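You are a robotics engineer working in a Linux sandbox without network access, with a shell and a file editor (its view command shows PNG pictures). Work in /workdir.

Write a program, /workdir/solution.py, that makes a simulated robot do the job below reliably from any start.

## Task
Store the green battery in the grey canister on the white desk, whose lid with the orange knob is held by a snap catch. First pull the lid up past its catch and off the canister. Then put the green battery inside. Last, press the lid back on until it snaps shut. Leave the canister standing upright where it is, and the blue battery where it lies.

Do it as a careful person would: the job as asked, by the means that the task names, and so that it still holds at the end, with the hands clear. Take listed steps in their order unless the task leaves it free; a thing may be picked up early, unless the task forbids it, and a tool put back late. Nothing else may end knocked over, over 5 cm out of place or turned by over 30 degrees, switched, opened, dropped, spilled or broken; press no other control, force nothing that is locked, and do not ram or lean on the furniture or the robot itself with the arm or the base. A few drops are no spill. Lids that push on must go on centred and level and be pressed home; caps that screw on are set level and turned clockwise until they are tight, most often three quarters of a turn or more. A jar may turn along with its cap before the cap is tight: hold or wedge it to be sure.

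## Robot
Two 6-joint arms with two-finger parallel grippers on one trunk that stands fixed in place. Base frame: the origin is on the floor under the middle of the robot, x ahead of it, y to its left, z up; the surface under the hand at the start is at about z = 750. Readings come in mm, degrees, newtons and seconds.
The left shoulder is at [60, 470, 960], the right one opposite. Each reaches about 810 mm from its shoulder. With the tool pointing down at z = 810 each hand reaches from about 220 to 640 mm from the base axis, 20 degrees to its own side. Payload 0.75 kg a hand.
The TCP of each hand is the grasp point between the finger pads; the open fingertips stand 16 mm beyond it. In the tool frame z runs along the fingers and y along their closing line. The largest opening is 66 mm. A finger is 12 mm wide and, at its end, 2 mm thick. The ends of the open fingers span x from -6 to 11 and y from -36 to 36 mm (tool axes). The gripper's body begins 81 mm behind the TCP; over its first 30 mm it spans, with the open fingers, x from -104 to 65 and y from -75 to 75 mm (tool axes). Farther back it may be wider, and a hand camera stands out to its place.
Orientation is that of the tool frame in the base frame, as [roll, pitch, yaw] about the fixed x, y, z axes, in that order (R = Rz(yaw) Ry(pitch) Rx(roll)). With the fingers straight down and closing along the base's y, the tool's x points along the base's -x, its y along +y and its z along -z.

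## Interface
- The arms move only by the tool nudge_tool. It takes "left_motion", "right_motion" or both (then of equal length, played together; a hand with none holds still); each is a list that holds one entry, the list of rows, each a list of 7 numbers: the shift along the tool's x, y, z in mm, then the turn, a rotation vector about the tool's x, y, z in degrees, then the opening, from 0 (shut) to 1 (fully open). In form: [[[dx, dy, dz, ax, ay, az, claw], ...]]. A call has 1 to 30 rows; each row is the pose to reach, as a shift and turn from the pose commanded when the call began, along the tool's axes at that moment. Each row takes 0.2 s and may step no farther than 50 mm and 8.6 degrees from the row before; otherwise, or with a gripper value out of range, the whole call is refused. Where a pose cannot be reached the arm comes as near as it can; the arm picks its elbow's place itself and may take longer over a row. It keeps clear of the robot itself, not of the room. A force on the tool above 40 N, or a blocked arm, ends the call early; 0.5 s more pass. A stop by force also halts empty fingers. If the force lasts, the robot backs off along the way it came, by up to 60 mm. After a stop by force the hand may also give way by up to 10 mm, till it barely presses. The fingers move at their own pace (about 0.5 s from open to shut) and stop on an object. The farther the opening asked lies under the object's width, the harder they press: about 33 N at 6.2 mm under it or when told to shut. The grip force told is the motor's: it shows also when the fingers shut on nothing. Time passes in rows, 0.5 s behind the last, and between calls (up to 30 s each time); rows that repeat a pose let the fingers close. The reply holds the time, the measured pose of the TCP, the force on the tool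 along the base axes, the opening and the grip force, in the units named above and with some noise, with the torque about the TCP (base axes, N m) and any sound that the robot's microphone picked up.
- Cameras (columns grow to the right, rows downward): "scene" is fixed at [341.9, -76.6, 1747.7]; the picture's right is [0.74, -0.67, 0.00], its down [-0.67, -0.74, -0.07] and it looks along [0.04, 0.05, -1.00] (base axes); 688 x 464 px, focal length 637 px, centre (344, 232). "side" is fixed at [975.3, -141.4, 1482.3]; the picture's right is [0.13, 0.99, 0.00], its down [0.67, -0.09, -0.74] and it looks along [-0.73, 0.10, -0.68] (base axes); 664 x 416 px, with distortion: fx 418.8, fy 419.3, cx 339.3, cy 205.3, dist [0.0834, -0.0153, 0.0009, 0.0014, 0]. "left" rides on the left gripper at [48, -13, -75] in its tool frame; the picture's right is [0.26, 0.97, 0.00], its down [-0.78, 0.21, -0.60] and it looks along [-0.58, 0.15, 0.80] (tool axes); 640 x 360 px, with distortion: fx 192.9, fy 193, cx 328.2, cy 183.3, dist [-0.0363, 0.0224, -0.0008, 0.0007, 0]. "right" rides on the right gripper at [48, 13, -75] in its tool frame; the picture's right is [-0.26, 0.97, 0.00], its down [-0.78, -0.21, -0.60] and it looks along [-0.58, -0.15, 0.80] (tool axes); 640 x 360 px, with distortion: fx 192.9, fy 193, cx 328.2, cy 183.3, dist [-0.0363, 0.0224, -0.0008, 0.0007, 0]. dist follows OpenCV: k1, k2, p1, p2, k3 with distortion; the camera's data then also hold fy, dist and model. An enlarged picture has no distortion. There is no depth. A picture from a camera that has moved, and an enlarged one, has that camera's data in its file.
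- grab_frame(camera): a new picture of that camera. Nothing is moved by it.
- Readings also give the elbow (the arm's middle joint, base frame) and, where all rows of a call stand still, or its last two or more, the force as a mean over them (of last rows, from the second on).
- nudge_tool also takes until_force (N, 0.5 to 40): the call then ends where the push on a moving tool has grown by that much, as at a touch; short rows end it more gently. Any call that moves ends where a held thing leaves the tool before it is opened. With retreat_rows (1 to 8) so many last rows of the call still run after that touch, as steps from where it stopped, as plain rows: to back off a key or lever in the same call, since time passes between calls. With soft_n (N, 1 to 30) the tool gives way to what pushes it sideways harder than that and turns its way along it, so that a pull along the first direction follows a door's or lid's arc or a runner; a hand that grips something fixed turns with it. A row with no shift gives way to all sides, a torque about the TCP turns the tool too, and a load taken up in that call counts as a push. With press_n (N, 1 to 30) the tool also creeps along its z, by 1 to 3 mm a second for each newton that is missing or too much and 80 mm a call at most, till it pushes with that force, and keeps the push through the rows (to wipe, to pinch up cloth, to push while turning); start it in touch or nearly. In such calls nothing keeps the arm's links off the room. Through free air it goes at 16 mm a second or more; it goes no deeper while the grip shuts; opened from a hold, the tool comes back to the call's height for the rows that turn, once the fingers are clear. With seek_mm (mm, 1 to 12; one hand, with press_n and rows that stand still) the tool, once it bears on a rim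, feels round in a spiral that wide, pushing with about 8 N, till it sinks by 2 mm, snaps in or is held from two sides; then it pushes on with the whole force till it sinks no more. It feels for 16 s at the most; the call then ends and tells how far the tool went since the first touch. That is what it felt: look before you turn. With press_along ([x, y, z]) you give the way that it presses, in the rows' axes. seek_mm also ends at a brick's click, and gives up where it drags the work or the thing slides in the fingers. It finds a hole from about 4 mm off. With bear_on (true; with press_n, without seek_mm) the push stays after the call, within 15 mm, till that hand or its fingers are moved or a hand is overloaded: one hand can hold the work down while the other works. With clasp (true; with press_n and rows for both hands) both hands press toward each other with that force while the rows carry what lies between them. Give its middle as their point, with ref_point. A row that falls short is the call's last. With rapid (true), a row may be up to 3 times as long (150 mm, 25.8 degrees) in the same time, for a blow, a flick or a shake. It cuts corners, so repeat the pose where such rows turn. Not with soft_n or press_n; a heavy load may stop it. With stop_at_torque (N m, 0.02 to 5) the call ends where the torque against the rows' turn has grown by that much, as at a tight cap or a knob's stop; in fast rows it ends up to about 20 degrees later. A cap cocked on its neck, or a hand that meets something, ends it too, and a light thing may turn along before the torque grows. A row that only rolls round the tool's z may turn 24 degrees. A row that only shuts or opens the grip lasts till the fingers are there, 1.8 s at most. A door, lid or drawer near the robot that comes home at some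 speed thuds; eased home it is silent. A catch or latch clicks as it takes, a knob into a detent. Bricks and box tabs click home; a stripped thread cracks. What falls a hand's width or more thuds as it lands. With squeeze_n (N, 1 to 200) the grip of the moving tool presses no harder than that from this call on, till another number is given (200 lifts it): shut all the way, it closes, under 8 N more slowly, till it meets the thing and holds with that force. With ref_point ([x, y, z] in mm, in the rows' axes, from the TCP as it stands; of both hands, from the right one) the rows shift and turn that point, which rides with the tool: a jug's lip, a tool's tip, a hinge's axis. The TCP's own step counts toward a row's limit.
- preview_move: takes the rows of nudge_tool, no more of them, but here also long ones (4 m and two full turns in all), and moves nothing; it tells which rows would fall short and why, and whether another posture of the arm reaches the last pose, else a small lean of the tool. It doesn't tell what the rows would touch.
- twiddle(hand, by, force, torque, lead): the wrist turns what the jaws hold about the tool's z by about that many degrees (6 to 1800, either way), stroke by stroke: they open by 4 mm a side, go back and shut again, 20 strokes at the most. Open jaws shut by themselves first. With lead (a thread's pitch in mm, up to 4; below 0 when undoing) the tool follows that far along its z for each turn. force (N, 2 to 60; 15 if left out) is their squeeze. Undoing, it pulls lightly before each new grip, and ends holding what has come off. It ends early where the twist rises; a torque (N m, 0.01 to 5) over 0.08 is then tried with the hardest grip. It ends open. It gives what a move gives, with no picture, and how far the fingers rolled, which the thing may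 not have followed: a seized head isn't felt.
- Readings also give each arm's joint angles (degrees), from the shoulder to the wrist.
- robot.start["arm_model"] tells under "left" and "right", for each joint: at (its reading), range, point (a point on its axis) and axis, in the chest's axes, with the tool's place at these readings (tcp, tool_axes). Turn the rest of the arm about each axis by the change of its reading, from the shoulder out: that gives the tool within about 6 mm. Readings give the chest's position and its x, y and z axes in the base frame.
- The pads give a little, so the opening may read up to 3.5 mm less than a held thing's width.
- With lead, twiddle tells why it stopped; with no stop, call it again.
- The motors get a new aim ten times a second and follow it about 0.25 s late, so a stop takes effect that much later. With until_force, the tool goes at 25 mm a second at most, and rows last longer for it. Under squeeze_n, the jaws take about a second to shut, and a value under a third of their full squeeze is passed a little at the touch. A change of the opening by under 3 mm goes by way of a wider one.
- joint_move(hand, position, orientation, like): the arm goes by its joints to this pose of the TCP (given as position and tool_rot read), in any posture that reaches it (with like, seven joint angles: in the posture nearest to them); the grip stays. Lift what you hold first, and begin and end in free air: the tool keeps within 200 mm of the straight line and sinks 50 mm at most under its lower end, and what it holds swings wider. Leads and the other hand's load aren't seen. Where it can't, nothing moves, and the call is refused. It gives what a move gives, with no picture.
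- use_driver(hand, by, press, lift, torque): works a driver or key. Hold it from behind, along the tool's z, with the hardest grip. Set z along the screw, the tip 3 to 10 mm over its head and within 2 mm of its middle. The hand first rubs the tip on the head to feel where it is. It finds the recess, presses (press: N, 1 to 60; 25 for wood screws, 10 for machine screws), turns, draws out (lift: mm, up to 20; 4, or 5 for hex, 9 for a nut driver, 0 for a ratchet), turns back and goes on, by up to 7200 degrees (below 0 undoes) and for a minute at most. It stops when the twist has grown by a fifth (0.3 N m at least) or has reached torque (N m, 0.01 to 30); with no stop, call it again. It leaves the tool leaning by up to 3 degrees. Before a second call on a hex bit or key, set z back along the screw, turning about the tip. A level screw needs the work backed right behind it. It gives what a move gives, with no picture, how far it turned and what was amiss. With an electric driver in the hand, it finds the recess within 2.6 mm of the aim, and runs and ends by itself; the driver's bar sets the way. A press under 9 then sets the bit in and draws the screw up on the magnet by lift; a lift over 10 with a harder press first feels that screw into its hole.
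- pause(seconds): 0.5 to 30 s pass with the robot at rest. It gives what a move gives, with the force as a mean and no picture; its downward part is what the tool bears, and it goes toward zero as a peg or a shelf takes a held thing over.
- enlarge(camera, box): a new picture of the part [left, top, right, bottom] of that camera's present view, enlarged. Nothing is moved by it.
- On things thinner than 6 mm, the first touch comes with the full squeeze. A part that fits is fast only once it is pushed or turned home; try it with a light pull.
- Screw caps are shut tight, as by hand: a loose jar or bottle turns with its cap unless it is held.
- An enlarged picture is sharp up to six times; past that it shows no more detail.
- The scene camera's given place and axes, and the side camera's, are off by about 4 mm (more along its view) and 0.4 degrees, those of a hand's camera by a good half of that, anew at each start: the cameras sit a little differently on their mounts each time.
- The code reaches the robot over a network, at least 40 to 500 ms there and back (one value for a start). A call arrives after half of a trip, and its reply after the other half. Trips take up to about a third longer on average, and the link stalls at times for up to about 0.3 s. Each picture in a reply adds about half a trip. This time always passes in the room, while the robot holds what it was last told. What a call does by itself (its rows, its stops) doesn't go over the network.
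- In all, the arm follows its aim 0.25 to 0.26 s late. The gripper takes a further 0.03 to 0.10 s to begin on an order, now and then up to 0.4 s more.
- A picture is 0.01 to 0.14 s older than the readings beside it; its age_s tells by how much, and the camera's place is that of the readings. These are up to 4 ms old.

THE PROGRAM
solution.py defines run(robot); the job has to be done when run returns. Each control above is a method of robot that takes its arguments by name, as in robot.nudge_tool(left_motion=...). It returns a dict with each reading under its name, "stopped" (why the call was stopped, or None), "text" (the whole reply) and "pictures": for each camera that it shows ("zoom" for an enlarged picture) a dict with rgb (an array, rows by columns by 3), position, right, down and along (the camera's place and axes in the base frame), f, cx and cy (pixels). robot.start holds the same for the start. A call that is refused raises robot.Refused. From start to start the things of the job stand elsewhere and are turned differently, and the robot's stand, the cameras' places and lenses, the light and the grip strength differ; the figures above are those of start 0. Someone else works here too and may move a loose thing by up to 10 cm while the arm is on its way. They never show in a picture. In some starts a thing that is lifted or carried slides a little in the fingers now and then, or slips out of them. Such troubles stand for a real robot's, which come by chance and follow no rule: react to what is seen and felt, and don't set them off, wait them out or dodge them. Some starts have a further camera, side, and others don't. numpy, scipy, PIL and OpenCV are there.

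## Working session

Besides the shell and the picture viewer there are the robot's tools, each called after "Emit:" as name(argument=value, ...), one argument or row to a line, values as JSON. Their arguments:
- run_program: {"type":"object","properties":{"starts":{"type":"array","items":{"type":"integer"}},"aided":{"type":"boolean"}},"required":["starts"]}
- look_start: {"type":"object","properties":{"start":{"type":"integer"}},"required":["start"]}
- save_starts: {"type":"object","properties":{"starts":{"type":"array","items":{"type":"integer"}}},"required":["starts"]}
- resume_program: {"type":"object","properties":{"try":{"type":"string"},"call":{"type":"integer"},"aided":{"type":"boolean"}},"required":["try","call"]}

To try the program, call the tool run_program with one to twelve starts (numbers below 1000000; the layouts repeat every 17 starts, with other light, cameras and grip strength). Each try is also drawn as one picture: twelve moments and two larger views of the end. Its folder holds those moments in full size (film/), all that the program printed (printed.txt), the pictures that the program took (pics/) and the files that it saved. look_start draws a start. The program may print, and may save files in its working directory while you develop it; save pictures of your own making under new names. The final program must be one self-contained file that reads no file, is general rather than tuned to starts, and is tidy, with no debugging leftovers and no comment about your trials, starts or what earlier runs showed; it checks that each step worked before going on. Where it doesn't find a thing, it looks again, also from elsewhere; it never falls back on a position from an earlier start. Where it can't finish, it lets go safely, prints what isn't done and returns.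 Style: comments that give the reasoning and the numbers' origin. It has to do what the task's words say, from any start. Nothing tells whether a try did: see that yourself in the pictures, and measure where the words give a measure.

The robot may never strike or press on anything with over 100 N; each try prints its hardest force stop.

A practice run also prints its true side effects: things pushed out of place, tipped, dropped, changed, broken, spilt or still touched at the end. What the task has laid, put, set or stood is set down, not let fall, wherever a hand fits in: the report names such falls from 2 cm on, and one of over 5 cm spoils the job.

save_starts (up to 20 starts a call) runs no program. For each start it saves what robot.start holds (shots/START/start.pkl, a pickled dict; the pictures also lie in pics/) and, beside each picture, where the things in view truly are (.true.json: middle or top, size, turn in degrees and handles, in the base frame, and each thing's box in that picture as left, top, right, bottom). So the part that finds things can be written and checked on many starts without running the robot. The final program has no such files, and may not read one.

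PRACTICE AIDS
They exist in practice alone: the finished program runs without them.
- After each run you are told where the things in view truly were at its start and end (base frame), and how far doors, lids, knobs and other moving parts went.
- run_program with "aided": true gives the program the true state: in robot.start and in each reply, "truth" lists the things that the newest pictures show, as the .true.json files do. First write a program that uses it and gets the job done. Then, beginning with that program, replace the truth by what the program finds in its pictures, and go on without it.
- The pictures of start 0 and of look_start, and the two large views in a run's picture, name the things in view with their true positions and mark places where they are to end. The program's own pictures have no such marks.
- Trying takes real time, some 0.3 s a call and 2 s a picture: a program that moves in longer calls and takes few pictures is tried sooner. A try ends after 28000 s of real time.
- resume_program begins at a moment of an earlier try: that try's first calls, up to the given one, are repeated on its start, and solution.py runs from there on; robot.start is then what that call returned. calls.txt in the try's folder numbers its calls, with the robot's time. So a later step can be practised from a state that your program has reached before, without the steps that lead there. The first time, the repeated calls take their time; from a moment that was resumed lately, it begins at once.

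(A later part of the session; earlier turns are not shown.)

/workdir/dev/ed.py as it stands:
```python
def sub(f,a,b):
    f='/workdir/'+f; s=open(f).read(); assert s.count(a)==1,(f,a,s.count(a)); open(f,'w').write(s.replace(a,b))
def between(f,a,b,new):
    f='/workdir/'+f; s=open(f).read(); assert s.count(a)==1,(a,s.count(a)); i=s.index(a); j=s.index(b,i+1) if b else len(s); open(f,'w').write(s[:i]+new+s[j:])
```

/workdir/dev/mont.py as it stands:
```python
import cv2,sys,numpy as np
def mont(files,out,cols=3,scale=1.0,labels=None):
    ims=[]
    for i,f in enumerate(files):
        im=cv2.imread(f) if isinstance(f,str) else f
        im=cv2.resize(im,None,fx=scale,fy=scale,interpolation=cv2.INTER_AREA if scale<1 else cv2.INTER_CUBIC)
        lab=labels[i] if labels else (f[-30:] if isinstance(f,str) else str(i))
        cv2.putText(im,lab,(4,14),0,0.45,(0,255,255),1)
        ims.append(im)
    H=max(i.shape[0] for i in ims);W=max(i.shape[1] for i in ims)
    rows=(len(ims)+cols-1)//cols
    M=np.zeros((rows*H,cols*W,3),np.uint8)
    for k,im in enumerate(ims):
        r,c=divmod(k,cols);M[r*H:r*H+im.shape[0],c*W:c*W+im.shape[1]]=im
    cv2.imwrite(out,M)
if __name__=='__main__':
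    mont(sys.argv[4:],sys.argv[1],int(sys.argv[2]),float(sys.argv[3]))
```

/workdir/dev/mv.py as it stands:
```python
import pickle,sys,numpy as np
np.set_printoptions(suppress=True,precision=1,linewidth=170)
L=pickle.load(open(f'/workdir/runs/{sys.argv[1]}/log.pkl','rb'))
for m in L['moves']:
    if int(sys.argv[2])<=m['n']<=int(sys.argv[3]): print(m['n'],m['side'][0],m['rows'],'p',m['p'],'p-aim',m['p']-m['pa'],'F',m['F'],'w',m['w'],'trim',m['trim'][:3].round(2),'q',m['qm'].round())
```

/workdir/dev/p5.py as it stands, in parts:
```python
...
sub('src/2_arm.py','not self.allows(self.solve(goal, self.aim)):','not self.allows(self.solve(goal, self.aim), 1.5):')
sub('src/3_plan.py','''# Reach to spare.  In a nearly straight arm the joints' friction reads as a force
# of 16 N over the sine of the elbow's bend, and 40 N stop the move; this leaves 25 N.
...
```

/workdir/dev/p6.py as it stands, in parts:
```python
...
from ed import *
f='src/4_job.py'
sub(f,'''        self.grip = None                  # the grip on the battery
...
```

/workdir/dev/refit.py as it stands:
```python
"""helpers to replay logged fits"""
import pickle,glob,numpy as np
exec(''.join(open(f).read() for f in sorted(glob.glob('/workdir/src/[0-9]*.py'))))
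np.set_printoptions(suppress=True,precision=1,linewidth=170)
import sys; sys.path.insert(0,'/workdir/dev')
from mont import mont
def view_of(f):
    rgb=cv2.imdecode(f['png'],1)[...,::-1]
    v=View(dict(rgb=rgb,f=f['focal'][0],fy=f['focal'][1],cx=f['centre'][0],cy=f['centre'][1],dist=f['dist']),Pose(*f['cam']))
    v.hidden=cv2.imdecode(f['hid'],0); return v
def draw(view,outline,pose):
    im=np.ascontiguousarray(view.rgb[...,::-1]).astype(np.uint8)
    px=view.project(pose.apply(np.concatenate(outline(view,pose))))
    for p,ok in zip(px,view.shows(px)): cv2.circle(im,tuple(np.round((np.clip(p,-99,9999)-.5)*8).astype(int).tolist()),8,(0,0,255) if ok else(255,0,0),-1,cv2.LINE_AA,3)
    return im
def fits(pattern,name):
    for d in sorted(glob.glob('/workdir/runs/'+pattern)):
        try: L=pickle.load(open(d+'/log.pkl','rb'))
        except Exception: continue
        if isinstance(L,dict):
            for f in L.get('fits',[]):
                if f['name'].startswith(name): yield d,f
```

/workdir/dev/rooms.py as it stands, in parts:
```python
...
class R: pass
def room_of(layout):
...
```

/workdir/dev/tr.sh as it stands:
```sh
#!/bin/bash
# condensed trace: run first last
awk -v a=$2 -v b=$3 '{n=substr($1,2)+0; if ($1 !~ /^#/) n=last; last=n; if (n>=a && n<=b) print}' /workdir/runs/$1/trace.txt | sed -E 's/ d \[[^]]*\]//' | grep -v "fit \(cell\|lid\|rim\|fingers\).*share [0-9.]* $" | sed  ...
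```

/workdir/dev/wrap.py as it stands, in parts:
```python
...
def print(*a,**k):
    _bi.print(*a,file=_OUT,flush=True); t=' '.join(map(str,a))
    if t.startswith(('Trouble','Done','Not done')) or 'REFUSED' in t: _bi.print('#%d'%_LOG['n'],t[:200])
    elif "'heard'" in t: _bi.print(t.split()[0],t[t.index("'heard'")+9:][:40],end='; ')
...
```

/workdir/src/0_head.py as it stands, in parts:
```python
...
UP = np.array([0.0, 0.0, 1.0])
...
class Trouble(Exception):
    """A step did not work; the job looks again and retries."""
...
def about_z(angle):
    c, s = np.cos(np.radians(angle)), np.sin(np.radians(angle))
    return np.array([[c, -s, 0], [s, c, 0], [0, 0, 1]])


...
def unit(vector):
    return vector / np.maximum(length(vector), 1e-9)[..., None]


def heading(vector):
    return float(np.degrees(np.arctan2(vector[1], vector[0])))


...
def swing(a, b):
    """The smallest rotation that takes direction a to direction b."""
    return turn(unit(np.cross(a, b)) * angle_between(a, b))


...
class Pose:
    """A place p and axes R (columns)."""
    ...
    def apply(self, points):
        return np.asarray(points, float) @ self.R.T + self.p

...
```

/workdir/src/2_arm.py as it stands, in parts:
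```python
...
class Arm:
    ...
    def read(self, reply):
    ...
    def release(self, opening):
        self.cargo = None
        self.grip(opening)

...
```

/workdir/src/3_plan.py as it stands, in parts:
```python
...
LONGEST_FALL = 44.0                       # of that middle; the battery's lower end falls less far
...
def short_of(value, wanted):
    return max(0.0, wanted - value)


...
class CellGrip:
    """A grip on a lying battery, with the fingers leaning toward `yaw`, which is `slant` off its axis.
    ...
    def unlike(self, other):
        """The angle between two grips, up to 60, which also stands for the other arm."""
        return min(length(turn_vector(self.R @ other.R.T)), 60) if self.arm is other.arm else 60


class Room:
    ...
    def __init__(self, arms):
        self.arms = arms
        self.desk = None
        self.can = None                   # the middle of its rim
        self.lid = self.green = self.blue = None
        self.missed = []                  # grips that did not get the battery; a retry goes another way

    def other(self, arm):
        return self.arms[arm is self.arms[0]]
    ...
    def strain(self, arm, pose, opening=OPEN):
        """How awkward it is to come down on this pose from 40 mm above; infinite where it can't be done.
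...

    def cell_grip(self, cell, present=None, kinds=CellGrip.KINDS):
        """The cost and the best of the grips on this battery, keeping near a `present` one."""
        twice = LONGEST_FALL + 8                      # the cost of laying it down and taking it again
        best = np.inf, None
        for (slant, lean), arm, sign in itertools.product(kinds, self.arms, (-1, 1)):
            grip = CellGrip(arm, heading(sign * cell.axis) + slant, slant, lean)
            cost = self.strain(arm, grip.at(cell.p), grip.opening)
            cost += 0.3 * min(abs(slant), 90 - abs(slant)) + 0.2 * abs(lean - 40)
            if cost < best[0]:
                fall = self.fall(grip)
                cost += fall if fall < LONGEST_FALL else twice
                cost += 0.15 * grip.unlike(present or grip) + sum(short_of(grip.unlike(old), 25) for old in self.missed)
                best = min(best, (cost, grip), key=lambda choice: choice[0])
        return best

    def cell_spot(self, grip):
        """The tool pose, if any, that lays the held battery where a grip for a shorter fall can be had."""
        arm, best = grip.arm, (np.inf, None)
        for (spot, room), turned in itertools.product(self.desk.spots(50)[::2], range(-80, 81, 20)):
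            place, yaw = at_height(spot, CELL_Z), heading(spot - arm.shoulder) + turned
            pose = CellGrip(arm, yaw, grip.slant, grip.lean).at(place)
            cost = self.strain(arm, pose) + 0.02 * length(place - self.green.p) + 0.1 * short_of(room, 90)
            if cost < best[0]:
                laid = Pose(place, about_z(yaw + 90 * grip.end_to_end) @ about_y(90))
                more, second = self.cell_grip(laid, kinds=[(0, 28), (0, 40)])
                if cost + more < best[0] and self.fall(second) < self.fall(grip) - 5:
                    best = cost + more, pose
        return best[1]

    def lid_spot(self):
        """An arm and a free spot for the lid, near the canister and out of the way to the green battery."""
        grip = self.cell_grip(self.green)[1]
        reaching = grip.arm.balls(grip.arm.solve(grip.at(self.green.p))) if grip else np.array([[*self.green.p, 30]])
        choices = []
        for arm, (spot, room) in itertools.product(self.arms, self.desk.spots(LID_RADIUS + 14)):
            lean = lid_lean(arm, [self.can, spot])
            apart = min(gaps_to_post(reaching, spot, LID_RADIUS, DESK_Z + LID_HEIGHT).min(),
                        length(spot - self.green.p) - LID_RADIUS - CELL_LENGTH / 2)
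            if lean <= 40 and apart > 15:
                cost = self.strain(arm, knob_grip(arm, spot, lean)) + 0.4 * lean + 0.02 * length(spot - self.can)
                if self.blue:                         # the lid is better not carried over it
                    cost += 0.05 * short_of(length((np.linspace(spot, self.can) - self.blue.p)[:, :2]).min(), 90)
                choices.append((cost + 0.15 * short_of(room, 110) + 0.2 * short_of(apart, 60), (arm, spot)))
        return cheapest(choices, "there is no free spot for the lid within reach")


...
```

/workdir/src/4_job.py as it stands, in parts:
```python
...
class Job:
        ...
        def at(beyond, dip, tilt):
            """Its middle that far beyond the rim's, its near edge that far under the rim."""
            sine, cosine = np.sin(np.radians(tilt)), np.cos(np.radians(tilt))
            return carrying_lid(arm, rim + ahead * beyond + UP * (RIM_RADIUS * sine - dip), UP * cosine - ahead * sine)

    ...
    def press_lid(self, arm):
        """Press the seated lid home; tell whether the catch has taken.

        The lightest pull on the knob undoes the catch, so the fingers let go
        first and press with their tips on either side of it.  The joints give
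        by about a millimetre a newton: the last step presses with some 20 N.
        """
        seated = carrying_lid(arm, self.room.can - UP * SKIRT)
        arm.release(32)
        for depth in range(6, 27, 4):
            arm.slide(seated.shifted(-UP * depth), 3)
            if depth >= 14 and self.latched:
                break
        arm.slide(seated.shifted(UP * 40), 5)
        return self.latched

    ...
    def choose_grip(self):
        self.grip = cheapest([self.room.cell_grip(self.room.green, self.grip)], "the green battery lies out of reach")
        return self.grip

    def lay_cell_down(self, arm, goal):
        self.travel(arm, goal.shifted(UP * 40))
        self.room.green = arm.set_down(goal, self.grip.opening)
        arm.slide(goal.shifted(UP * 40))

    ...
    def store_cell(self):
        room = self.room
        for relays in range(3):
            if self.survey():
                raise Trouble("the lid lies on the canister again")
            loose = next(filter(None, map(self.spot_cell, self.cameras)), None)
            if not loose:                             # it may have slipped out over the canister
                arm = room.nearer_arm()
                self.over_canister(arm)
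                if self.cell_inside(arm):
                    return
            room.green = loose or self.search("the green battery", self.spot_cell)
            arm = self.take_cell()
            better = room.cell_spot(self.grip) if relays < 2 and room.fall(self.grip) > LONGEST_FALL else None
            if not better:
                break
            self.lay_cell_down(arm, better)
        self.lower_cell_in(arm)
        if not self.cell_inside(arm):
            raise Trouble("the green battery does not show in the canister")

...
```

View /workdir/runs/027_start4/film.png

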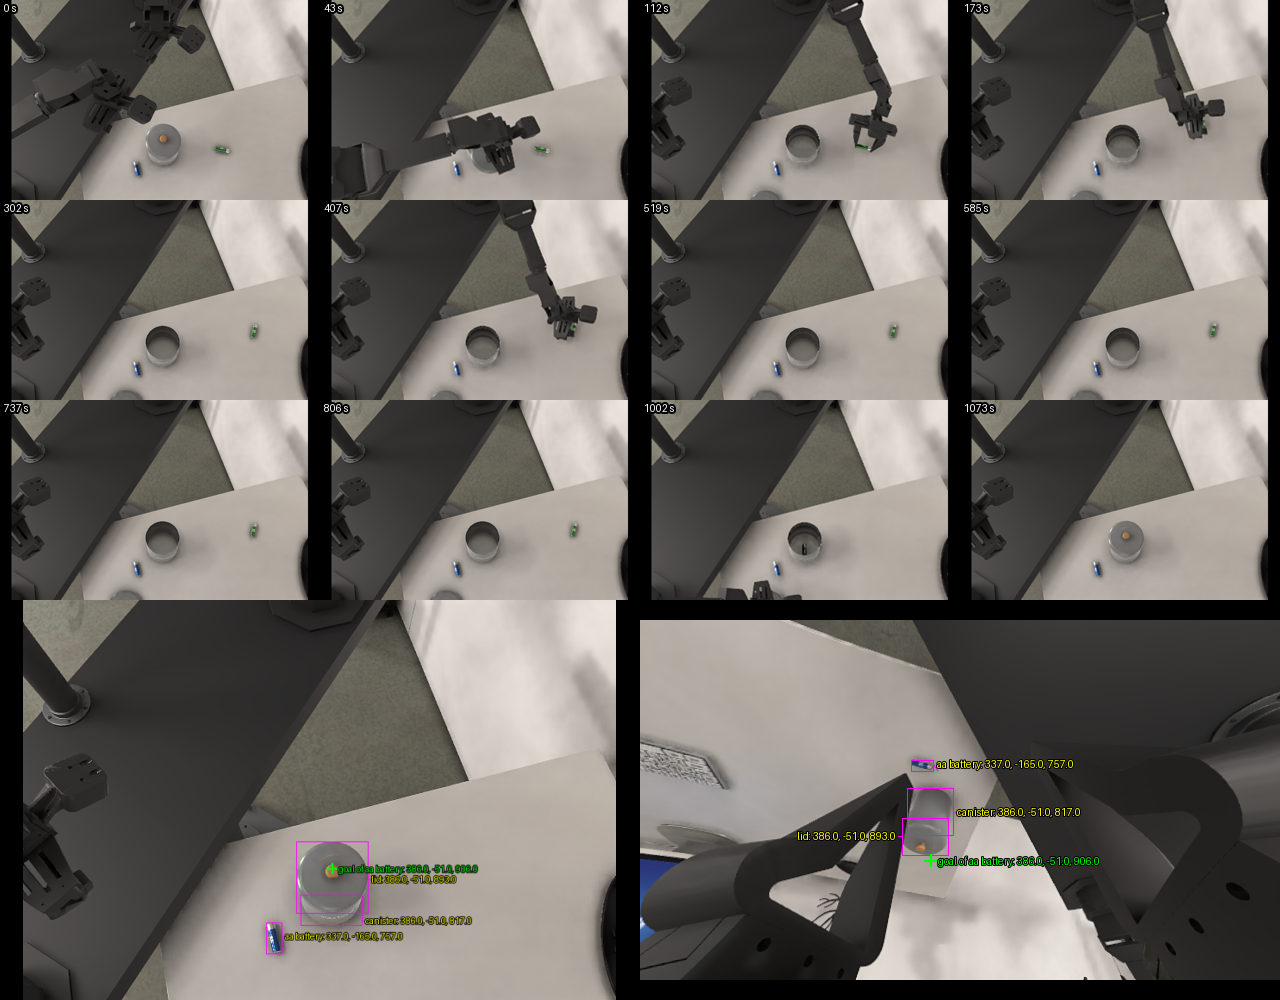

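```bash
cd /workdir; dev/tr.sh 027_start4 420 618 | grep -v settle | head -120; python3 dev/mv.py 027_start4 526 545; cat dev/t10.py
```

```text
#420 touch [ 1.3 -2.5  5.3] F [-13.4   9.5   0.6] lag,Fz [(3.0, 4.5), (3.7, 5.0), (5.1, 8.3), (7.3, 8.6), (9.8, 10.7)]
#421 grip left (63,) -> 62.8
#421 t724 << set_down [633.7 161.7 760.3]
#422 t726 >> store_cell
#427 t736  can [375, -55, 817] t0 y46 | aa  [631, 158, 757] t39 y-78 
#430 t736 << choose_grip left 13 44 fall inf slant 90 [636.5 150.4 757. ] [-39.  64.  51.  47.  48. -79.]
#435 t751 << level [634.8 160.  756.7] skew [ 0.7 -1.6 -0.2]
#435 t751 << choose_grip left 12 40 fall inf slant 90 [634.8 160.  756.7] [-37.  62.  53.  41.  46. -73.]
#439 t758 << level [633.7 159.1 756.6] skew [ 1.1 -1.6 -0.6]
#446 touch [ 0.3 -1.6  1. ] F [-6.6  6.  -0.5] lag,Fz [(1.7, 4.2), (-1.1, 3.4), (2.3, 4.9), (3.6, 6.5), (6.0, 11.9)]
#447 grip left (0,) -> 48.8
#448 t772 >> lay_cell_down left
#458 touch [ 2.1 -0.3  0.9] F [ 5.7 -4.7 -0.4] lag,Fz [(3.2, 5.4), (0.8, 5.9), (2.5, 6.2), (3.4, 6.8), (5.7, 9.2)]
#459 grip left (63,) -> 62.8
#459 t790 << set_down [633.9 164.  757.3]
#465 t801  can [375, -55, 817] t0 y46 | aa  [632, 161, 757] t39 y-78 
#468 t801 << choose_grip left -74 40 fall 55.0 slant 0 [636.9 153.2 757. ] [-19.  62.  53. -42.  48.  79.]
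#473 t816 << level [628.7 159.8 757. ] skew [ 1.2 -2.6 -0.6]
#473 t816 << choose_grip left -78 40 fall 55.0 slant 0 [628.7 159.8 757. ] [-18.  61.  53. -41.  51.  83.]
#475 t821 << level [628.9 161.  756.8] skew [ 1.2 -2.2 -0.6]
#482 touch [ 1.4  1.2 -0.5] F [15.9 -4.7 -1.3] lag,Fz [(1.9, 4.6), (-0.9, 5.7), (-0.5, 6.9), (2.0, 8.9), (4.5, 12.1)]
#483 grip left (0,) -> 13.1
#485 t835  can [375, -55, 817] t0 y46 | aa  [629, 161, 790] t38 y-78 
#485 t835 << depth_of 7.5
#485 t835 >> lower_cell_in left
#487 t843  can [375, -55, 817] t0 y46 | aa  [369, -43, 940] t41 y-60 
#489 t843 << level [376.7 -53.7 880.8] skew [ 1.1 -1.5 -0.6]
#491 t847  can [375, -55, 817] t0 y46 | aa  [368, -42, 937] t41 y-60 
#491 t847 << level [376.8 -53.5 880.7] skew [ 1.  -1.6 -0.6]
#493 t850  can [375, -55, 817] t0 y46 | aa  [381, -64, 876] t44 y-60 
#497 grip left (18,) -> 17.9
#500 t864 << cell_inside True
#500 t864 >> put_lid_on
#504 t871  can [375, -55, 817] t0 y46 | aa  [385, -69, 761] t39 y-60 
#510 t882 << level [374.6 -59.2 886.7] skew [ 3.4 -1.8 -0. ]
#512 t885 << level [375.3 -59.6 885.7] skew [ 3.4 -1.7 -0. ]
#512 t885 >> take_lid right
#516 t892 << level [ 369.4 -290.5  752.7] skew [ 3.4 -2.  -0. ]
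#518 t895 << level [ 370.1 -293.4  752. ] skew [ 3.5 -2.7 -0.1]
#522 grip right (0,) -> 19.6
#526 t908  can [375, -55, 817] t0 y46 | aa  [385, -69, 761] t39 y-60 
#528 t913  can [375, -55, 817] t0 y46 | aa  [385, -69, 761] t39 y-60 
#529 t913  can [375, -55, 817] t0 y46 | aa  [385, -69, 761] t39 y-60 
#531 t918  can [375, -55, 817] t0 y46 | aa  [385, -69, 761] t39 y-60 
#538 nudge_tool {'heard': 'snap'}
#539 t932  can [377, -52, 818] t0 y46 | aa  [387, -66, 761] t38 y-60 
#539 t932 << seat_lid None [377.4 -57.2 885.7]
#540 grip right (32,) -> 31.9
#544 nudge_tool {'heard': 'pop'}
#544 t942 << press_lid False
Trouble: the catch does not snap.
#544 t942 >> free_hands
#545 t944 >> put_lid_on
#548 t951  can [384, -53, 817] t0 y48 | aa  [391, -66, 761] t30 y-58 
#548 t951 >> take_lid right
#552 t959 << level [384.3 -57.8 876.5] skew [ 4.2 -2.1 -0.1]
#554 t963 << level [385.2 -57.8 877.6] skew [ 3.9 -2.7 -0.1]
#560 grip right (0,) -> 19.7
#561 t972  can [384, -53, 817] t0 y48 | aa  [391, -66, 761] t30 y-58 
#564 t977  can [383, -54, 817] t0 y48 | aa  [390, -67, 761] t29 y-58 
#566 t979  can [383, -54, 817] t0 y48 | aa  [390, -67, 761] t29 y-58 
#567 t979  can [383, -54, 817] t0 y48 | aa  [390, -67, 761] t29 y-58 
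#567 t979 >> lay_lid_aside right
#571 t986  can [383, -54, 817] t0 y48 | aa  [390, -67, 761] t29 y-58 
#580 touch [0.8 1.5 1.7] F [-4.3 -2.  -1.6] lag,Fz [(-0.5, 6.2), (0.1, 5.2), (0.5, 8.1), (2.8, 10.0), (4.3, 16.8)]
#581 grip right (44,) -> 43.7
#581 t1002 << set_down [ 380.3 -289.   751.9]
#584 t1010  can [383, -54, 817] t0 y48 | aa  [390, -67, 761] t29 y-58 
#586 t1010 << level [382.5 -59.2 886.6] skew [ 3.2 -1.8 -0. ]
#588 t1013 << level [383.  -59.  885.5] skew [ 3.4 -1.7 -0.1]
#588 t1013 >> take_lid right
#591 t1020 << level [ 381.8 -287.3  752.4] skew [ 3.6 -3.1 -0.1]
#593 t1023 << level [ 380.1 -288.8  751.9] skew [ 3.5 -2.8 -0.1]
#595 grip right (0,) -> 19.6
#596 t1027  can [383, -54, 817] t0 y48 | aa  [390, -67, 761] t29 y-58 
#599 t1034  can [383, -54, 817] t0 y48 | aa  [390, -67, 761] t29 y-58 
#601 t1038  can [383, -54, 817] t0 y48 | aa  [390, -67, 761] t29 y-58 
#604 t1043  can [383, -54, 817] t0 y48 | aa  [390, -67, 761] t29 y-58 
#610 nudge_tool {'heard': 'snap'}
#611 t1056  can [384, -52, 818] t0 y48 | aa  [391, -65, 761] t29 y-58 
#611 t1056 << seat_lid None [384.2 -58.2 885.5]
#612 grip right (32,) -> 31.6
#616 t1065 << press_lid True
#617 t1065  can [386, -51, 817] t0 y48 | aa  [393, -63, 761] t28 y-58 
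Done: the green battery is in the canister and the lid has snapped shut.
527 r 15 p [414.6 -94.2 959.6] p-aim [ 0.1 -2.8 -0.7] F [-17.3 -17.2  -6.4] w 19.1 trim [0.1 0.  0.3] q [44. 33. 62.  6. 84. -3.]
530 r 12 p [358.5 -83.5 943.9] p-aim [ 0.5 -0.7 -3.2] F [15.2 16.   0.2] w 19.1 trim [0.1 0.  0.3] q [49. 20. 86. 10. 63. -8.]
532 r 7 p [363.7 -74.4 929.7] p-aim [-2.2 -1.7 -1.9] F [-13.1 -14.   -2. ] w 19.1 trim [0.1 0.  0.3] q [49. 23. 84. 11. 62. -9.]
533 r 1 p [366.3 -72.9 931.3] p-aim [ 0.4 -0.2 -0.3] F [-10.1 -10.8   0.6] w 19.1 trim [0.  0.  0.1] q [ 48.  23.  84.  11.  62. -10.]
534 r 9 p [374.1 -63.1 931.4] p-aim [ 0.3 -0.7 -0.2] F [-13.7 -16.3  -4.8] w 19.1 trim [0.  0.  0.1] q [48. 26. 80. 11. 63. -9.]
535 r 5 p [376.8 -59.9 926.2] p-aim [ 0.8 -0.3  0.4] F [-14.7 -16.7  -4.1] w 19.1 trim [0.  0.  0.1] q [49. 29. 75. 10. 68. -8.]
536 r 4 p [378.4 -57.5 922. ] p-aim [ 0.3 -0.7 -0.2] F [-15.6 -17.7  -3.8] w 19.1 trim [0.  0.  0.1] q [49. 33. 69. 10. 74. -7.]
537 r 3 p [379.1 -56.2 919.8] p-aim [1.  0.6 1.5] F [-14.8 -16.9  -3.5] w 19.1 trim [0.  0.  0.1] q [49. 35. 66. 10. 77. -6.]
538 r 3 p [379.4 -55.6 918.4] p-aim [1.9 2.  4.1] F [ 9.5  8.9 10.3] w 19.0 trim [0.  0.  0.1] q [49. 35. 67. 10. 77. -6.]
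540 r 2 p [378.8 -55.1 918.6] p-aim [1.3 2.5 4.3] F [5.  5.3 8.6] w 31.9 trim [0.  0.  0.1] q [49. 35. 67. 10. 77. -6.]
541 r 2 p [380.8 -53.4 918.5] p-aim [1.6 2.3 7.5] F [ 9.2 11.  15.5] w 31.8 trim [0.  0.  0.1] q [49. 34. 67. 10. 75. -6.]
542 r 2 p [381.8 -52.4 918.3] p-aim [ 2.6  3.3 11.3] F [ 9.3 11.7 19. ] w 31.7 trim [0.  0.  0.1] q [49. 34. 67. 10. 74. -6.]
543 r 2 p [382.4 -51.7 918.3] p-aim [ 3.2  4.  15.3] F [ 7.1  9.1 22.2] w 31.7 trim [0.  0.  0.1] q [49. 34. 68. 10. 74. -6.]
544 r 11 p [380.1 -55.9 952.6] p-aim [ 0.9 -0.2 -4.4] F [ -0.9  -1.3 -10. ] w 32.0 trim [0.  0.  0.1] q [49. 33. 62. 10. 82. -5.]
545 r 9 p [380.5 -55.5 994.8] p-aim [ 0.4  0.4 -2.8] F [-8.5 -9.1 -9.5] w 32.0 trim [0.  0.  0.1] q [49. 33. 54. 10. 90. -4.]
exec(open('dev/refit.py').read())
import json,time
class R: pass
ims=[]
for s in range(17,34):
    r=R(); r.start=pickle.load(open(glob.glob(f'runs/01[56]_start{s}/parked.pkl')[0],'rb'))
    arms=[Arm(r,'left',[]),Arm(r,'right',[])]; room=Room(arms)
    v=View(r.start['pictures']['scene']); lid=find_lid(v,[RIM_Z-SKIRT],4,4); c=find_cell(v,'green',lid.p)
    room.lid=Pose(at_height(lid.p,RIM_Z-SKIRT)); room.can=room.lid.p+UP*SKIRT; room.green=c; room.blue=find_cell(v,'blue',room.can)
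    near=min(arms,key=lambda a:length(room.can-a.shoulder)); near.camera.shoot=lambda *a:r.start['pictures'][near.side]; h=near.look()
    room.desk=Desk(v,h,[room.can,c.p])
    arm,spot=room.lid_spot()
    room.lid=Pose(spot); cost,grip=room.cell_grip(c)
    t=time.time(); st=room.cell_spot(CellGrip(grip.arm,grip.yaw,90,grip.lean)) or Pose([0,0,0]); print(round(time.time()-t,1),st.p[:2].round(),end=' ')
    print(s%17,room.can[:2].round(),'canlean',[lid_lean(a,[room.can]) for a in arms],'grip',round(cost,1),grip.arm.side,round(grip.yaw),grip.lean,grip.slant,'slack',round(grip.arm.slack(grip.at(c.p))),'fall %.1f'%room.fall(grip),'| lid',arm.side,spot[:2].round(),lid_lean(arm,[spot,room.can]),round(room.desk.room_at(spot)),'q can',arm.solve(knob_grip(arm,room.can,lid_lean(arm,[spot,room.can]))).round(),room.blue is not None)
    px=v.project(room.desk.points)
    im=np.where(v.shows(px)[...,None],sample(v.rgb,px),0.8*sample(h.rgb,h.project(room.desk.points)))[...,::-1].astype(np.uint8).copy(); im[room.desk.room>0,0]//=2
    im=cv2.resize(im,None,fx=2,fy=2)
    P=lambda p:tuple(((p-room.desk.points[0,0])[:2]/2).astype(int).tolist())
    cv2.circle(im,P(spot),28,(0,0,255),1); cv2.line(im,P(st.p),P(st.p-st.axis*200),(255,0,255),2); g_=grip.at(c.p); cv2.line(im,P(g_.p),P(g_.p-g_.axis*200),(255,0,0),2)
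    ims.append(im[::-1].copy())
mont(ims,'view/a.png',6,0.65)
```

```bash
cd /workdir; cat dev/refit.py; cat dev/rooms.py; cat dev/t11.py; python3 dev/t10.py
```

```text
"""helpers to replay logged fits"""
import pickle,glob,numpy as np
exec(''.join(open(f).read() for f in sorted(glob.glob('/workdir/src/[0-9]*.py'))))
np.set_printoptions(suppress=True,precision=1,linewidth=170)
import sys; sys.path.insert(0,'/workdir/dev')
from mont import mont
def view_of(f):
    rgb=cv2.imdecode(f['png'],1)[...,::-1]
    v=View(dict(rgb=rgb,f=f['focal'][0],fy=f['focal'][1],cx=f['centre'][0],cy=f['centre'][1],dist=f['dist']),Pose(*f['cam']))
    v.hidden=cv2.imdecode(f['hid'],0); return v
def draw(view,outline,pose):
    im=np.ascontiguousarray(view.rgb[...,::-1]).astype(np.uint8)
    px=view.project(pose.apply(np.concatenate(outline(view,pose))))
    for p,ok in zip(px,view.shows(px)): cv2.circle(im,tuple(np.round((np.clip(p,-99,9999)-.5)*8).astype(int).tolist()),8,(0,0,255) if ok else(255,0,0),-1,cv2.LINE_AA,3)
    return im
def fits(pattern,name):
    for d in sorted(glob.glob('/workdir/runs/'+pattern)):
        try: L=pickle.load(open(d+'/log.pkl','rb'))
        except Exception: continue
        if isinstance(L,dict):
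            for f in L.get('fits',[]):
                if f['name'].startswith(name): yield d,f
exec(open('dev/refit.py').read())
import time
class R: pass
def room_of(layout):
    s=17+layout%17
    r=R(); r.start=pickle.load(open(glob.glob(f'runs/01[56]_start{s}/parked.pkl')[0],'rb'))
    arms=[Arm(r,'left',[]),Arm(r,'right',[])]; room=Room(arms)
    v=View(r.start['pictures']['scene']); lid=find_lid(v,[RIM_Z-SKIRT],4,4); c=find_cell(v,'green',lid.p)
    room.lid=Pose(at_height(lid.p,RIM_Z-SKIRT)); room.can=room.lid.p+UP*SKIRT; room.green=c; room.blue=find_cell(v,'blue',room.can)
    near=room.nearer_arm(); near.camera.shoot=lambda *a:r.start['pictures'][near.side]; h=near.look()
    room.desk=Desk(v,h,[room.can,c.p])
    for a in arms: a.aim=a.rest.copy()
    arm,spot=room.lid_spot(); room.lid=Pose(spot)
    return room
exec(open('dev/rooms.py').read())
rng=np.random.default_rng(1)
from collections import Counter
res={}; T=[]
for L in range(0,17,1):
    room=room_of(L); h0=heading(room.green.p-room.can)
    for d in (61,70,80,95,120):
        for k in range(1):
            while True:
                h=h0+rng.uniform(-60,60); yaw=rng.uniform(0,180)
                p=at_height(room.can+about_z(h)[:,0]*d,CELL_Z); ax=about_z(yaw)[:,0]
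                if min(length((p+ax*t-room.can)[:2]) for t in np.linspace(-24,24,9))>59 and length((p-room.lid.p)[:2])>80: break
            room.green=Pose(p,swing(UP,ax)); t=time.time()
            cost,g=room.cell_grip(room.green); t1=time.time()-t
            if not g: out='nogrip'
            else:
                above=g.at(p+UP*40)
                g.arm.claw=1.0 if room.gap(g.arm,above,OPEN)>15 else g.opening/OPEN
                try: room.way(g.arm,g.arm.solve(above)); out='ok%d'%abs(g.slant)
                except Trouble: out='noway'; print(L,d,g.arm.side,g.lean,g.slant,g.arm.solve(above),room.gap(g.arm,above,g.opening),g.arm.slack(above))
            T.append((t1,time.time()-t-t1))
            res.setdefault(d,Counter())[out]+=1
print(res,np.mean(T,0),np.max(T,0))
1.0 [ 567. -170.] 0 [432. -59.] canlean [34, 10] grip 61.6 right 77 44 70 slack 42 fall inf | lid right [ 425. -266.] 10 120 q can [48. 36. 62. -0. 72.  0.] True
1.9 [560. -89.] 1 [294. -88.] canlean [24, 0] grip 47.1 right 80 40 -20 slack 39 fall 41.1 | lid right [ 443. -233.] 0 112 q can [58. 21. 86.  0. 73.  0.] True
2.8 [ 625. -157.] 2 [297. -10.] canlean [4, 0] grip 39.6 right 13 40 0 slack 45 fall 39.3 | lid right [ 411. -182.] 0 111 q can [63. 36. 62.  0. 82.  0.] True
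3.0 [428. 309.] 3 [236.  61.] canlean [0, 10] grip 40.4 left -105 40 0 slack 315 fall 39.3 | lid left [428. 139.] 0 110 q can [-67.  21.  87.   0.  72.   0.] True
0.8 [506. 146.] 4 [385. -59.] canlean [28, 2] grip 52.0 left -74 40 90 slack 50 fall inf | lid right [ 509. -213.] 2 115 q can [52. 35. 63.  0. 80.  0.] True
1.4 [417.  61.] 5 [ 327. -132.] canlean [38, 0] grip 40.2 right -16 40 0 slack 41 fall 39.3 | lid right [ 515. -274.] 0 119 q can [52. 18. 91.  0. 71. -0.] True
0.1 [ 435. -102.] 6 [466.  58.] canlean [16, 40] grip 44.0 left -47 40 0 slack 132 fall 39.3 | lid left [317. -31.] 16 78 q can [-45.  37.  62.  -0.  66.   0.] True
1.5 [ 618. -180.] 7 [352. -75.] canlean [26, 0] grip 47.9 right 31 28 0 slack 96 fall 40.8 | lid right [ 499. -274.] 0 116 q can [54. 30. 72.  0. 78.  0.] True
2.3 [ 593. -141.] 8 [297. -90.] canlean [24, 0] grip 46.3 right 11 24 0 slack 66 fall 41.7 | lid right [ 451. -237.] 0 122 q can [58. 21. 86.  0. 73. -0.] True
0.8 [547.   7.] 9 [320. -17.] canlean [8, 0] grip 47.7 left -93 40 20 slack 46 fall 41.1 | lid right [ 429. -186.] 0 117 q can [60. 37. 60.  0. 83. -0.] True
1.8 [526. -57.] 10 [255. -75.] canlean [16, 0] grip 39.7 right 50 40 0 slack 50 fall 39.3 | lid right [ 385. -225.] 0 118 q can [64. 20. 88.  0. 72. -0.] True
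1.7 [ 563. -176.] 11 [327.   4.] canlean [4, 6] grip 41.4 right 56 40 0 slack 169 fall 39.3 | lid right [ 419. -317.] 6 131 q can [61. 37. 60.  0. 77. -0.] True
0.7 [543. 144.] 12 [334.   2.] canlean [6, 6] grip 48.3 left -8 32 -10 slack 41 fall 40.9 | lid right [ 497. -169.] 6 128 q can [60. 37. 60. -0. 77.  0.] True
1.2 [ 597. -155.] 13 [325. -93.] canlean [28, 0] grip 43.2 right 101 40 -10 slack 48 fall 40.2 | lid right [ 480. -299.] 0 118 q can [55. 24. 82.  0. 74.  0.] True
1.7 [ 577. -154.] 14 [314. -33.] canlean [12, 0] grip 39.3 right 66 40 0 slack 78 fall 39.3 | lid right [ 384. -223.] 0 118 q can [60. 33. 67.  0. 80. -0.] True
1.2 [543.  15.] 15 [ 328. -105.] canlean [32, 0] grip 55.0 left -104 40 10 slack 44 fall 61.6 | lid right [ 473. -250.] 0 116 q can [54. 22. 85.  0. 73.  0.] True
2.0 [ 682. -309.] 16 [ 363. -117.] canlean [38, 0] grip 39.9 right -8 40 0 slack 41 fall 39.3 | lid right [ 517. -310.] 0 126 q can [49. 24. 81.  0. 75. -0.] True
```

```bash
cd /workdir; cat > dev/p7.py <<'EOF'
import sys; sys.path.insert(0,'/workdir/dev')
from ed import *
f='src/3_plan.py'
sub(f,'''        self.missed = []                  # grips that did not get the battery; a retry goes another way
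''','''        self.missed = []                  # grips that did not get the battery; a retry goes another way
        self.relays = 0                   # how often it has been laid elsewhere for a better grip
''')
between(f,'    def cell_grip(self, cell, present=None','    def cell_spot(self','''    def cell_grip(self, present=None):
        """The cost and the best of the grips on the green battery, keeping near a `present` one.

        A first relay costs a little more than the longest fall that is wanted, each further one much more.
        """
        return self.best_grip(self.green, CellGrip.KINDS, LONGEST_FALL + 8 + 40 * self.relays, present)

    def best_grip(self, cell, kinds, relay_cost=np.inf, present=None):
        best = np.inf, None
        for (slant, lean), arm, sign in itertools.product(kinds, self.arms, (-1, 1)):
            grip = CellGrip(arm, heading(sign * cell.axis) + slant, slant, lean)
            cost = self.strain(arm, grip.at(cell.p), grip.opening)
            cost += 0.3 * min(abs(slant), 100 - abs(slant)) + 0.2 * abs(lean - 40)
            if cost < best[0]:
                fall = self.fall(grip)
                cost += min(fall + max(0.0, fall - LONGEST_FALL), relay_cost)
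                cost += 0.15 * grip.unlike(present or grip)
                cost += 0.6 * sum(short_of(grip.unlike(old), 25) for old in self.missed)
                best = min(best, (cost, grip), key=lambda choice: choice[0])
        return best

''')
sub(f,'self.cell_grip(laid, kinds=[(0, 28), (0, 40)])','self.best_grip(laid, [(0, 28), (0, 40)])')
sub(f,'self.cell_grip(self.green)[1]','self.cell_grip()[1]')
f='src/4_job.py'
sub(f,'self.room.cell_grip(self.room.green, self.grip)','self.room.cell_grip(self.grip)')
sub(f,'        for relays in range(3):\n','        while True:\n')
sub(f,'''            better = room.cell_spot(self.grip) if relays < 2 and room.fall(self.grip) > LONGEST_FALL else None
            if not better:
                break
            self.lay_cell_down(arm, better)
''','''            better = room.relays < 4 and room.fall(self.grip) > LONGEST_FALL and room.cell_spot(self.grip)
            if not better:
                break
            room.relays += 1
            self.lay_cell_down(arm, better)
        if self.grip.end_to_end:                      # the fingers are then wider than the canister's mouth
            raise Trouble("there is no spot where the green battery can be gripped across")
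''')
sub(f,'        arm.release(32)\n','        arm.release(44)\n')
EOF
python3 dev/p7.py; dev/build.sh
cat > dev/t17.py <<'EOF'
exec(open('dev/rooms.py').read())
rng=np.random.default_rng(int(sys.argv[1]))
for L in range(17):
    room=room_of(L); out=[]
    if int(sys.argv[1]):
        room.green=Pose(room.green.p+np.r_[rng.normal(0,5,2),0],about_z(rng.normal(0,5))@room.green.R)
    while True:
        cost,g=room.cell_grip()
        if not g: out.append('NOGRIP'); break
        out.append('%s y%d l%d s%d f%.0f c%.0f'%(g.arm.side[0],g.yaw,g.lean,g.slant,room.fall(g),cost))
        b=room.relays<4 and room.fall(g)>LONGEST_FALL and room.cell_spot(g)
        if not b: break
        room.relays+=1
        ax=b.R[:,1] if g.end_to_end else np.cross(b.R[:,1],UP)
        room.green=Pose(b.apply(g.middle),swing(UP,unit(ax))); out.append(str(room.green.p[:2].round()))
    print(L,' -> '.join(out),flush=True)
EOF
nproc; for i in 0 1 2; do python3 dev/t17.py $i > /tmp/t17_$i.txt & done; wait; cat /tmp/t17_0.txt; grep -h -- '->' /tmp/t17_[12].txt
```

```text
1524 solution.py
2
0 r y77 l44 s70 finf c65 -> [ 569. -170.] -> r y100 l40 s0 f39 c41
1 r y80 l40 s-20 f41 c47
2 r y13 l40 s0 f39 c40
3 l y-105 l40 s0 f39 c40
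4 l y-74 l40 s90 finf c55 -> [437.  99.] -> r y45 l28 s0 f41 c54
5 r y-15 l40 s0 f39 c40
6 l y-47 l40 s0 f39 c44
7 r y31 l28 s0 f41 c48
8 r y10 l24 s0 f42 c46
9 l y-93 l40 s20 f41 c48
10 r y50 l40 s0 f39 c40
11 r y55 l40 s0 f39 c41
12 l y-7 l32 s-10 f41 c48
13 r y100 l40 s-10 f40 c43
14 r y65 l40 s0 f39 c39
15 l y-103 l40 s10 f62 c55 -> [449. 110.] -> r y37 l40 s0 f39 c40
16 r y-7 l40 s0 f39 c40
0 r y78 l48 s70 finf c65 -> [ 569. -170.] -> r y100 l40 s0 f39 c41
4 l y-76 l40 s90 finf c55 -> [437.  99.] -> r y45 l28 s0 f41 c54
15 l y-106 l40 s10 f62 c55 -> [449. 110.] -> r y37 l40 s0 f39 c40
0 r y75 l40 s70 finf c64 -> [ 569. -170.] -> r y100 l40 s0 f39 c41
4 l y-72 l40 s90 finf c55 -> [437.  99.] -> r y45 l28 s0 f41 c54
15 l y-106 l44 s0 f61 c53 -> [449. 110.] -> r y37 l40 s0 f39 c40
```

Emit:
run_program(
  starts=[4,21,38,55,17,34,32,49],
  aided=true,
)

```text
start 4: the program ran to its end; ended at 271 s after 155 calls; force stops 0; side effects: none; picture: runs/028_start4/film.png
truly, at the start (base frame, mm): canister middle [383.0, -63.0, 817.0], turned 46.0 degrees; aa battery middle [562.0, 39.0, 757.0], turned -162.0 degrees; lid middle [383.0, -63.0, 893.0], turned 46.0 degrees; aa battery middle [337.0, -165.0, 757.0], turned -45.0 degrees
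truly, at the end (base frame, mm): canister middle [391.0, -67.0, 817.0], turned 48.0 degrees; aa battery middle [384.0, -66.0, 761.0], turned -121.0 degrees; lid middle [390.0, -67.0, 892.0], turned 49.0 degrees; aa battery middle [337.0, -165.0, 757.0], turned -45.0 degrees
#18 'pop'}; #147 'snap'}; #155 Done: the green battery is in the canister and the lid has snapped shut.

start 21: the program ran to its end; ended at 953 s after 375 calls; force stops 0; side effects: none; picture: runs/028_start21/film.png
truly, at the start (base frame, mm): canister middle [383.0, -63.0, 817.0], turned 46.0 degrees; aa battery middle [562.0, 39.0, 757.0], turned -162.0 degrees; lid middle [383.0, -63.0, 893.0], turned 46.0 degrees; aa battery middle [337.0, -165.0, 757.0], turned -45.0 degrees
truly, at the end (base frame, mm): canister middle [382.0, -64.0, 817.0], turned 47.0 degrees; aa battery middle [466.0, 95.0, 757.0], turned -152.0 degrees; aa battery middle [337.0, -165.0, 757.0], turned -45.0 degrees
truly, parts that move: ctrl key slides from 0 (shut) to 2 (open) mm: -0 at the start, -0 to -0 on the way, -0 at the end; shift key slides from 0 (shut) to 2 (open) mm: -0 at the start, -0 to -0 on the way, -0 at the end; caps key slides from 0 (shut) to 2 (open) mm: -0 at the start, -0 to -0 on the way, -0 at the end; tab key slides from 0 (shut) to 2 (open) mm: -0 at the start, -0 to -0 on the way, -0 at the end; esc key slides from 0 (shut) to 2 (open) mm: -0 at the start, -0 to -0 on the way, -0 at the end; alt key slides from 0 (shut) to 2 (open) mm: -0 at the start, -0 to -0 on the way, -0 at the end; one key slides from 0 (shut) to 2 (open) mm: -0 at the start, -0 to -0 on the way, -0 at the end; letter a key slides from 0 (shut) to 2 (open) mm: -0 at the start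, -0 to -0 on the way, -0 at the end
#24 'pop'}; #116 Trouble: the green battery does not stay in one place.
#150 Trouble: the green battery does not stay in one place.
#188 Trouble: the green battery does not stay in one place.
#224 Trouble: the green battery does not stay in one place.
#260 Trouble: the green battery does not stay in one place.
#298 Trouble: the green battery does not stay in one place.
#334 Trouble: the green battery does not stay in one place.
#372 Trouble: the green battery does not stay in one place.
#375 Not done: the green battery is not in the canister; the lid is not snapped back on.

start 38: the program ran to its end; ended at 225 s after 165 calls; force stops 0; side effects: none; picture: runs/028_start38/film.png
truly, at the start (base frame, mm): canister middle [383.0, -63.0, 817.0], turned 46.0 degrees; aa battery middle [562.0, 39.0, 757.0], turned -162.0 degrees; lid middle [383.0, -63.0, 893.0], turned 46.0 degrees; aa battery middle [337.0, -165.0, 757.0], turned -45.0 degrees
truly, at the end (base frame, mm): canister middle [386.0, -59.0, 817.0], turned 46.0 degrees; aa battery middle [383.0, -63.0, 761.0], turned -122.0 degrees; lid middle [386.0, -59.0, 893.0], turned 46.0 degrees; aa battery middle [337.0, -165.0, 757.0], turned -45.0 degrees
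truly, parts that move: ctrl key slides from 0 (shut) to 2 (open) mm: -0 at the start, -0 to -0 on the way, -0 at the end; shift key slides from 0 (shut) to 2 (open) mm: -0 at the start, -0 to -0 on the way, -0 at the end; caps key slides from 0 (shut) to 2 (open) mm: -0 at the start, -0 to -0 on the way, -0 at the end; tab key slides from 0 (shut) to 2 (open) mm: -0 at the start, -0 to -0 on the way, -0 at the end; esc key slides from 0 (shut) to 2 (open) mm: -0 at the start, -0 to -0 on the way, -0 at the end; alt key slides from 0 (shut) to 2 (open) mm: -0 at the start, -0 to -0 on the way, -0 at the end; one key slides from 0 (shut) to 2 (open) mm: -0 at the start, -0 to -0 on the way, -0 at the end; letter a key slides from 0 (shut) to 2 (open) mm: -0 at the start, -0 to -0 on the way, -0 at the end
#20 'pop'}; #157 'snap'}; #165 Done: the green battery is in the canister and the lid has snapped shut.

start 55: the program ran to its end; ended at 258 s after 163 calls; force stops 0; side effects: none; picture: runs/028_start55/film.png
truly, at the start (base frame, mm): canister middle [383.0, -63.0, 817.0], turned 46.0 degrees; aa battery middle [562.0, 39.0, 757.0], turned -162.0 degrees; lid middle [383.0, -63.0, 893.0], turned 46.0 degrees; aa battery middle [337.0, -165.0, 757.0], turned -45.0 degrees
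truly, at the end (base frame, mm): canister middle [386.0, -62.0, 817.0], turned 47.0 degrees; aa battery middle [380.0, -69.0, 761.0], turned -121.0 degrees; lid middle [386.0, -62.0, 893.0], turned 46.0 degrees; aa battery middle [337.0, -165.0, 757.0], turned -45.0 degrees
truly, parts that move: ctrl key slides from 0 (shut) to 2 (open) mm: -0 at the start, -0 to -0 on the way, -0 at the end; shift key slides from 0 (shut) to 2 (open) mm: -0 at the start, -0 to -0 on the way, -0 at the end
#22 'pop'}; #155 'snap'}; #163 Done: the green battery is in the canister and the lid has snapped shut.

start 17: the program ran to its end; ended at 215 s after 124 calls; force stops 0; side effects: none; picture: runs/028_start17/film.png
truly, at the start (base frame, mm): canister middle [433.0, -62.0, 817.0], turned -67.0 degrees; aa battery middle [592.0, -67.0, 757.0], turned -172.0 degrees; lid middle [433.0, -62.0, 893.0], turned -67.0 degrees; aa battery middle [259.0, -290.0, 757.0], turned -45.0 degrees
truly, at the end (base frame, mm): canister middle [435.0, -59.0, 817.0], turned -67.0 degrees; aa battery middle [435.0, -55.0, 761.0], turned -127.0 degrees; aa battery middle [259.0, -290.0, 757.0], turned -45.0 degrees; lid middle [435.0, -59.0, 893.0], turned -64.0 degrees
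truly, parts that move: ctrl key slides from 0 (shut) to 2 (open) mm: -0 at the start, -0 to -0 on the way, -0 at the end; shift key slides from 0 (shut) to 2 (open) mm: -0 at the start, -0 to -0 on the way, -0 at the end; caps key slides from 0 (shut) to 2 (open) mm: -0 at the start, -0 to -0 on the way, -0 at the end; tab key slides from 0 (shut) to 2 (open) mm: -0 at the start, -0 to -0 on the way, -0 at the end; esc key slides from 0 (shut) to 2 (open) mm: -0 at the start, -0 to -0 on the way, -0 at the end; alt key slides from 0 (shut) to 2 (open) mm: -0 at the start, -0 to -0 on the way, -0 at the end; one key slides from 0 (shut) to 2 (open) mm: -0 at the start, -0 to -0 on the way, -0 at the end; letter a key slides from 0 (shut) to 2 (open) mm: -0 at the start, -0 to -0 on the way, -0 at the end
#21 'pop'}; #116 'snap'}; #124 Done: the green battery is in the canister and the lid has snapped shut.

start 34: the program ran to its end; ended at 206 s after 129 calls; force stops 0; side effects: none; picture: runs/028_start34/film.png
truly, at the start (base frame, mm): canister middle [433.0, -62.0, 817.0], turned -67.0 degrees; aa battery middle [592.0, -67.0, 757.0], turned -172.0 degrees; lid middle [433.0, -62.0, 893.0], turned -67.0 degrees; aa battery middle [259.0, -290.0, 757.0], turned -45.0 degrees
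truly, at the end (base frame, mm): canister middle [435.0, -62.0, 817.0], turned -67.0 degrees; aa battery middle [435.0, -60.0, 761.0], turned -128.0 degrees; aa battery middle [259.0, -290.0, 757.0], turned -45.0 degrees; lid middle [435.0, -62.0, 893.0], turned -69.0 degrees
truly, parts that move: ctrl key slides from 0 (shut) to 2 (open) mm: -0 at the start, -0 to -0 on the way, -0 at the end; shift key slides from 0 (shut) to 2 (open) mm: -0 at the start, -0 to -0 on the way, -0 at the end; caps key slides from 0 (shut) to 2 (open) mm: -0 at the start, -0 to -0 on the way, -0 at the end; tab key slides from 0 (shut) to 2 (open) mm: -0 at the start, -0 to -0 on the way, -0 at the end; esc key slides from 0 (shut) to 2 (open) mm: -0 at the start, -0 to -0 on the way, -0 at the end; alt key slides from 0 (shut) to 2 (open) mm: -0 at the start, -0 to -0 on the way, -0 at the end; one key slides from 0 (shut) to 2 (open) mm: -0 at the start, -0 to -0 on the way, -0 at the end; letter a key slides from 0 (shut) to 2 (open) mm: -0 at the start, -0 to -0 on the way, -0 at the end
#21 'pop'}; #121 'snap'}; #129 Done: the green battery is in the canister and the lid has snapped shut.

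start 32: the program ran to its end; ended at 211 s after 164 calls; force stops 0; side effects: none; picture: runs/028_start32/film.png
truly, at the start (base frame, mm): canister middle [327.0, -106.0, 817.0], turned 113.0 degrees; aa battery middle [452.0, -33.0, 757.0], turned -112.0 degrees; lid middle [327.0, -106.0, 893.0], turned 113.0 degrees; aa battery middle [258.0, -244.0, 757.0], turned -45.0 degrees
truly, at the end (base frame, mm): canister middle [327.0, -104.0, 817.0], turned 112.0 degrees; aa battery middle [324.0, -105.0, 761.0], turned 58.0 degrees; lid middle [327.0, -104.0, 893.0], turned 113.0 degrees; aa battery middle [258.0, -244.0, 757.0], turned -45.0 degrees
truly, parts that move: ctrl key slides from 0 (shut) to 2 (open) mm: -0 at the start, -0 to -0 on the way, -0 at the end; shift key slides from 0 (shut) to 2 (open) mm: -0 at the start, -0 to -0 on the way, -0 at the end; caps key slides from 0 (shut) to 2 (open) mm: -0 at the start, -0 to -0 on the way, -0 at the end; tab key slides from 0 (shut) to 2 (open) mm: -0 at the start, -0 to -0 on the way, -0 at the end; esc key slides from 0 (shut) to 2 (open) mm: -0 at the start, -0 to -0 on the way, -0 at the end; alt key slides from 0 (shut) to 2 (open) mm: -0 at the start, -0 to -0 on the way, -0 at the end; letter a key slides from 0 (shut) to 2 (open) mm: -0 at the start, -0 to -0 on the way, -0 at the end; letter z key slides from 0 (shut) to 2 (open) mm: -0 at the start, -0 to -0 on the way, -0 at the end
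#21 'pop'}; #156 'snap'}; #164 Done: the green battery is in the canister and the lid has snapped shut.

start 49: the program ran to its end; ended at 207 s after 150 calls; force stops 0; side effects: none; picture: runs/028_start49/film.png
truly, at the start (base frame, mm): canister middle [327.0, -106.0, 817.0], turned 113.0 degrees; aa battery middle [452.0, -33.0, 757.0], turned -112.0 degrees; lid middle [327.0, -106.0, 893.0], turned 113.0 degrees; aa battery middle [258.0, -244.0, 757.0], turned -45.0 degrees
truly, at the end (base frame, mm): canister middle [337.0, -112.0, 817.0], turned 112.0 degrees; aa battery middle [324.0, -121.0, 761.0], turned 57.0 degrees; lid middle [336.0, -111.0, 892.0], turned 113.0 degrees; aa battery middle [258.0, -244.0, 757.0], turned -45.0 degrees
#21 'pop'}; #70 Trouble: the left arm's move ended early: the battery slipped out of the fingers.
#142 'snap'}; #150 Done: the green battery is in the canister and the lid has snapped shut.
```

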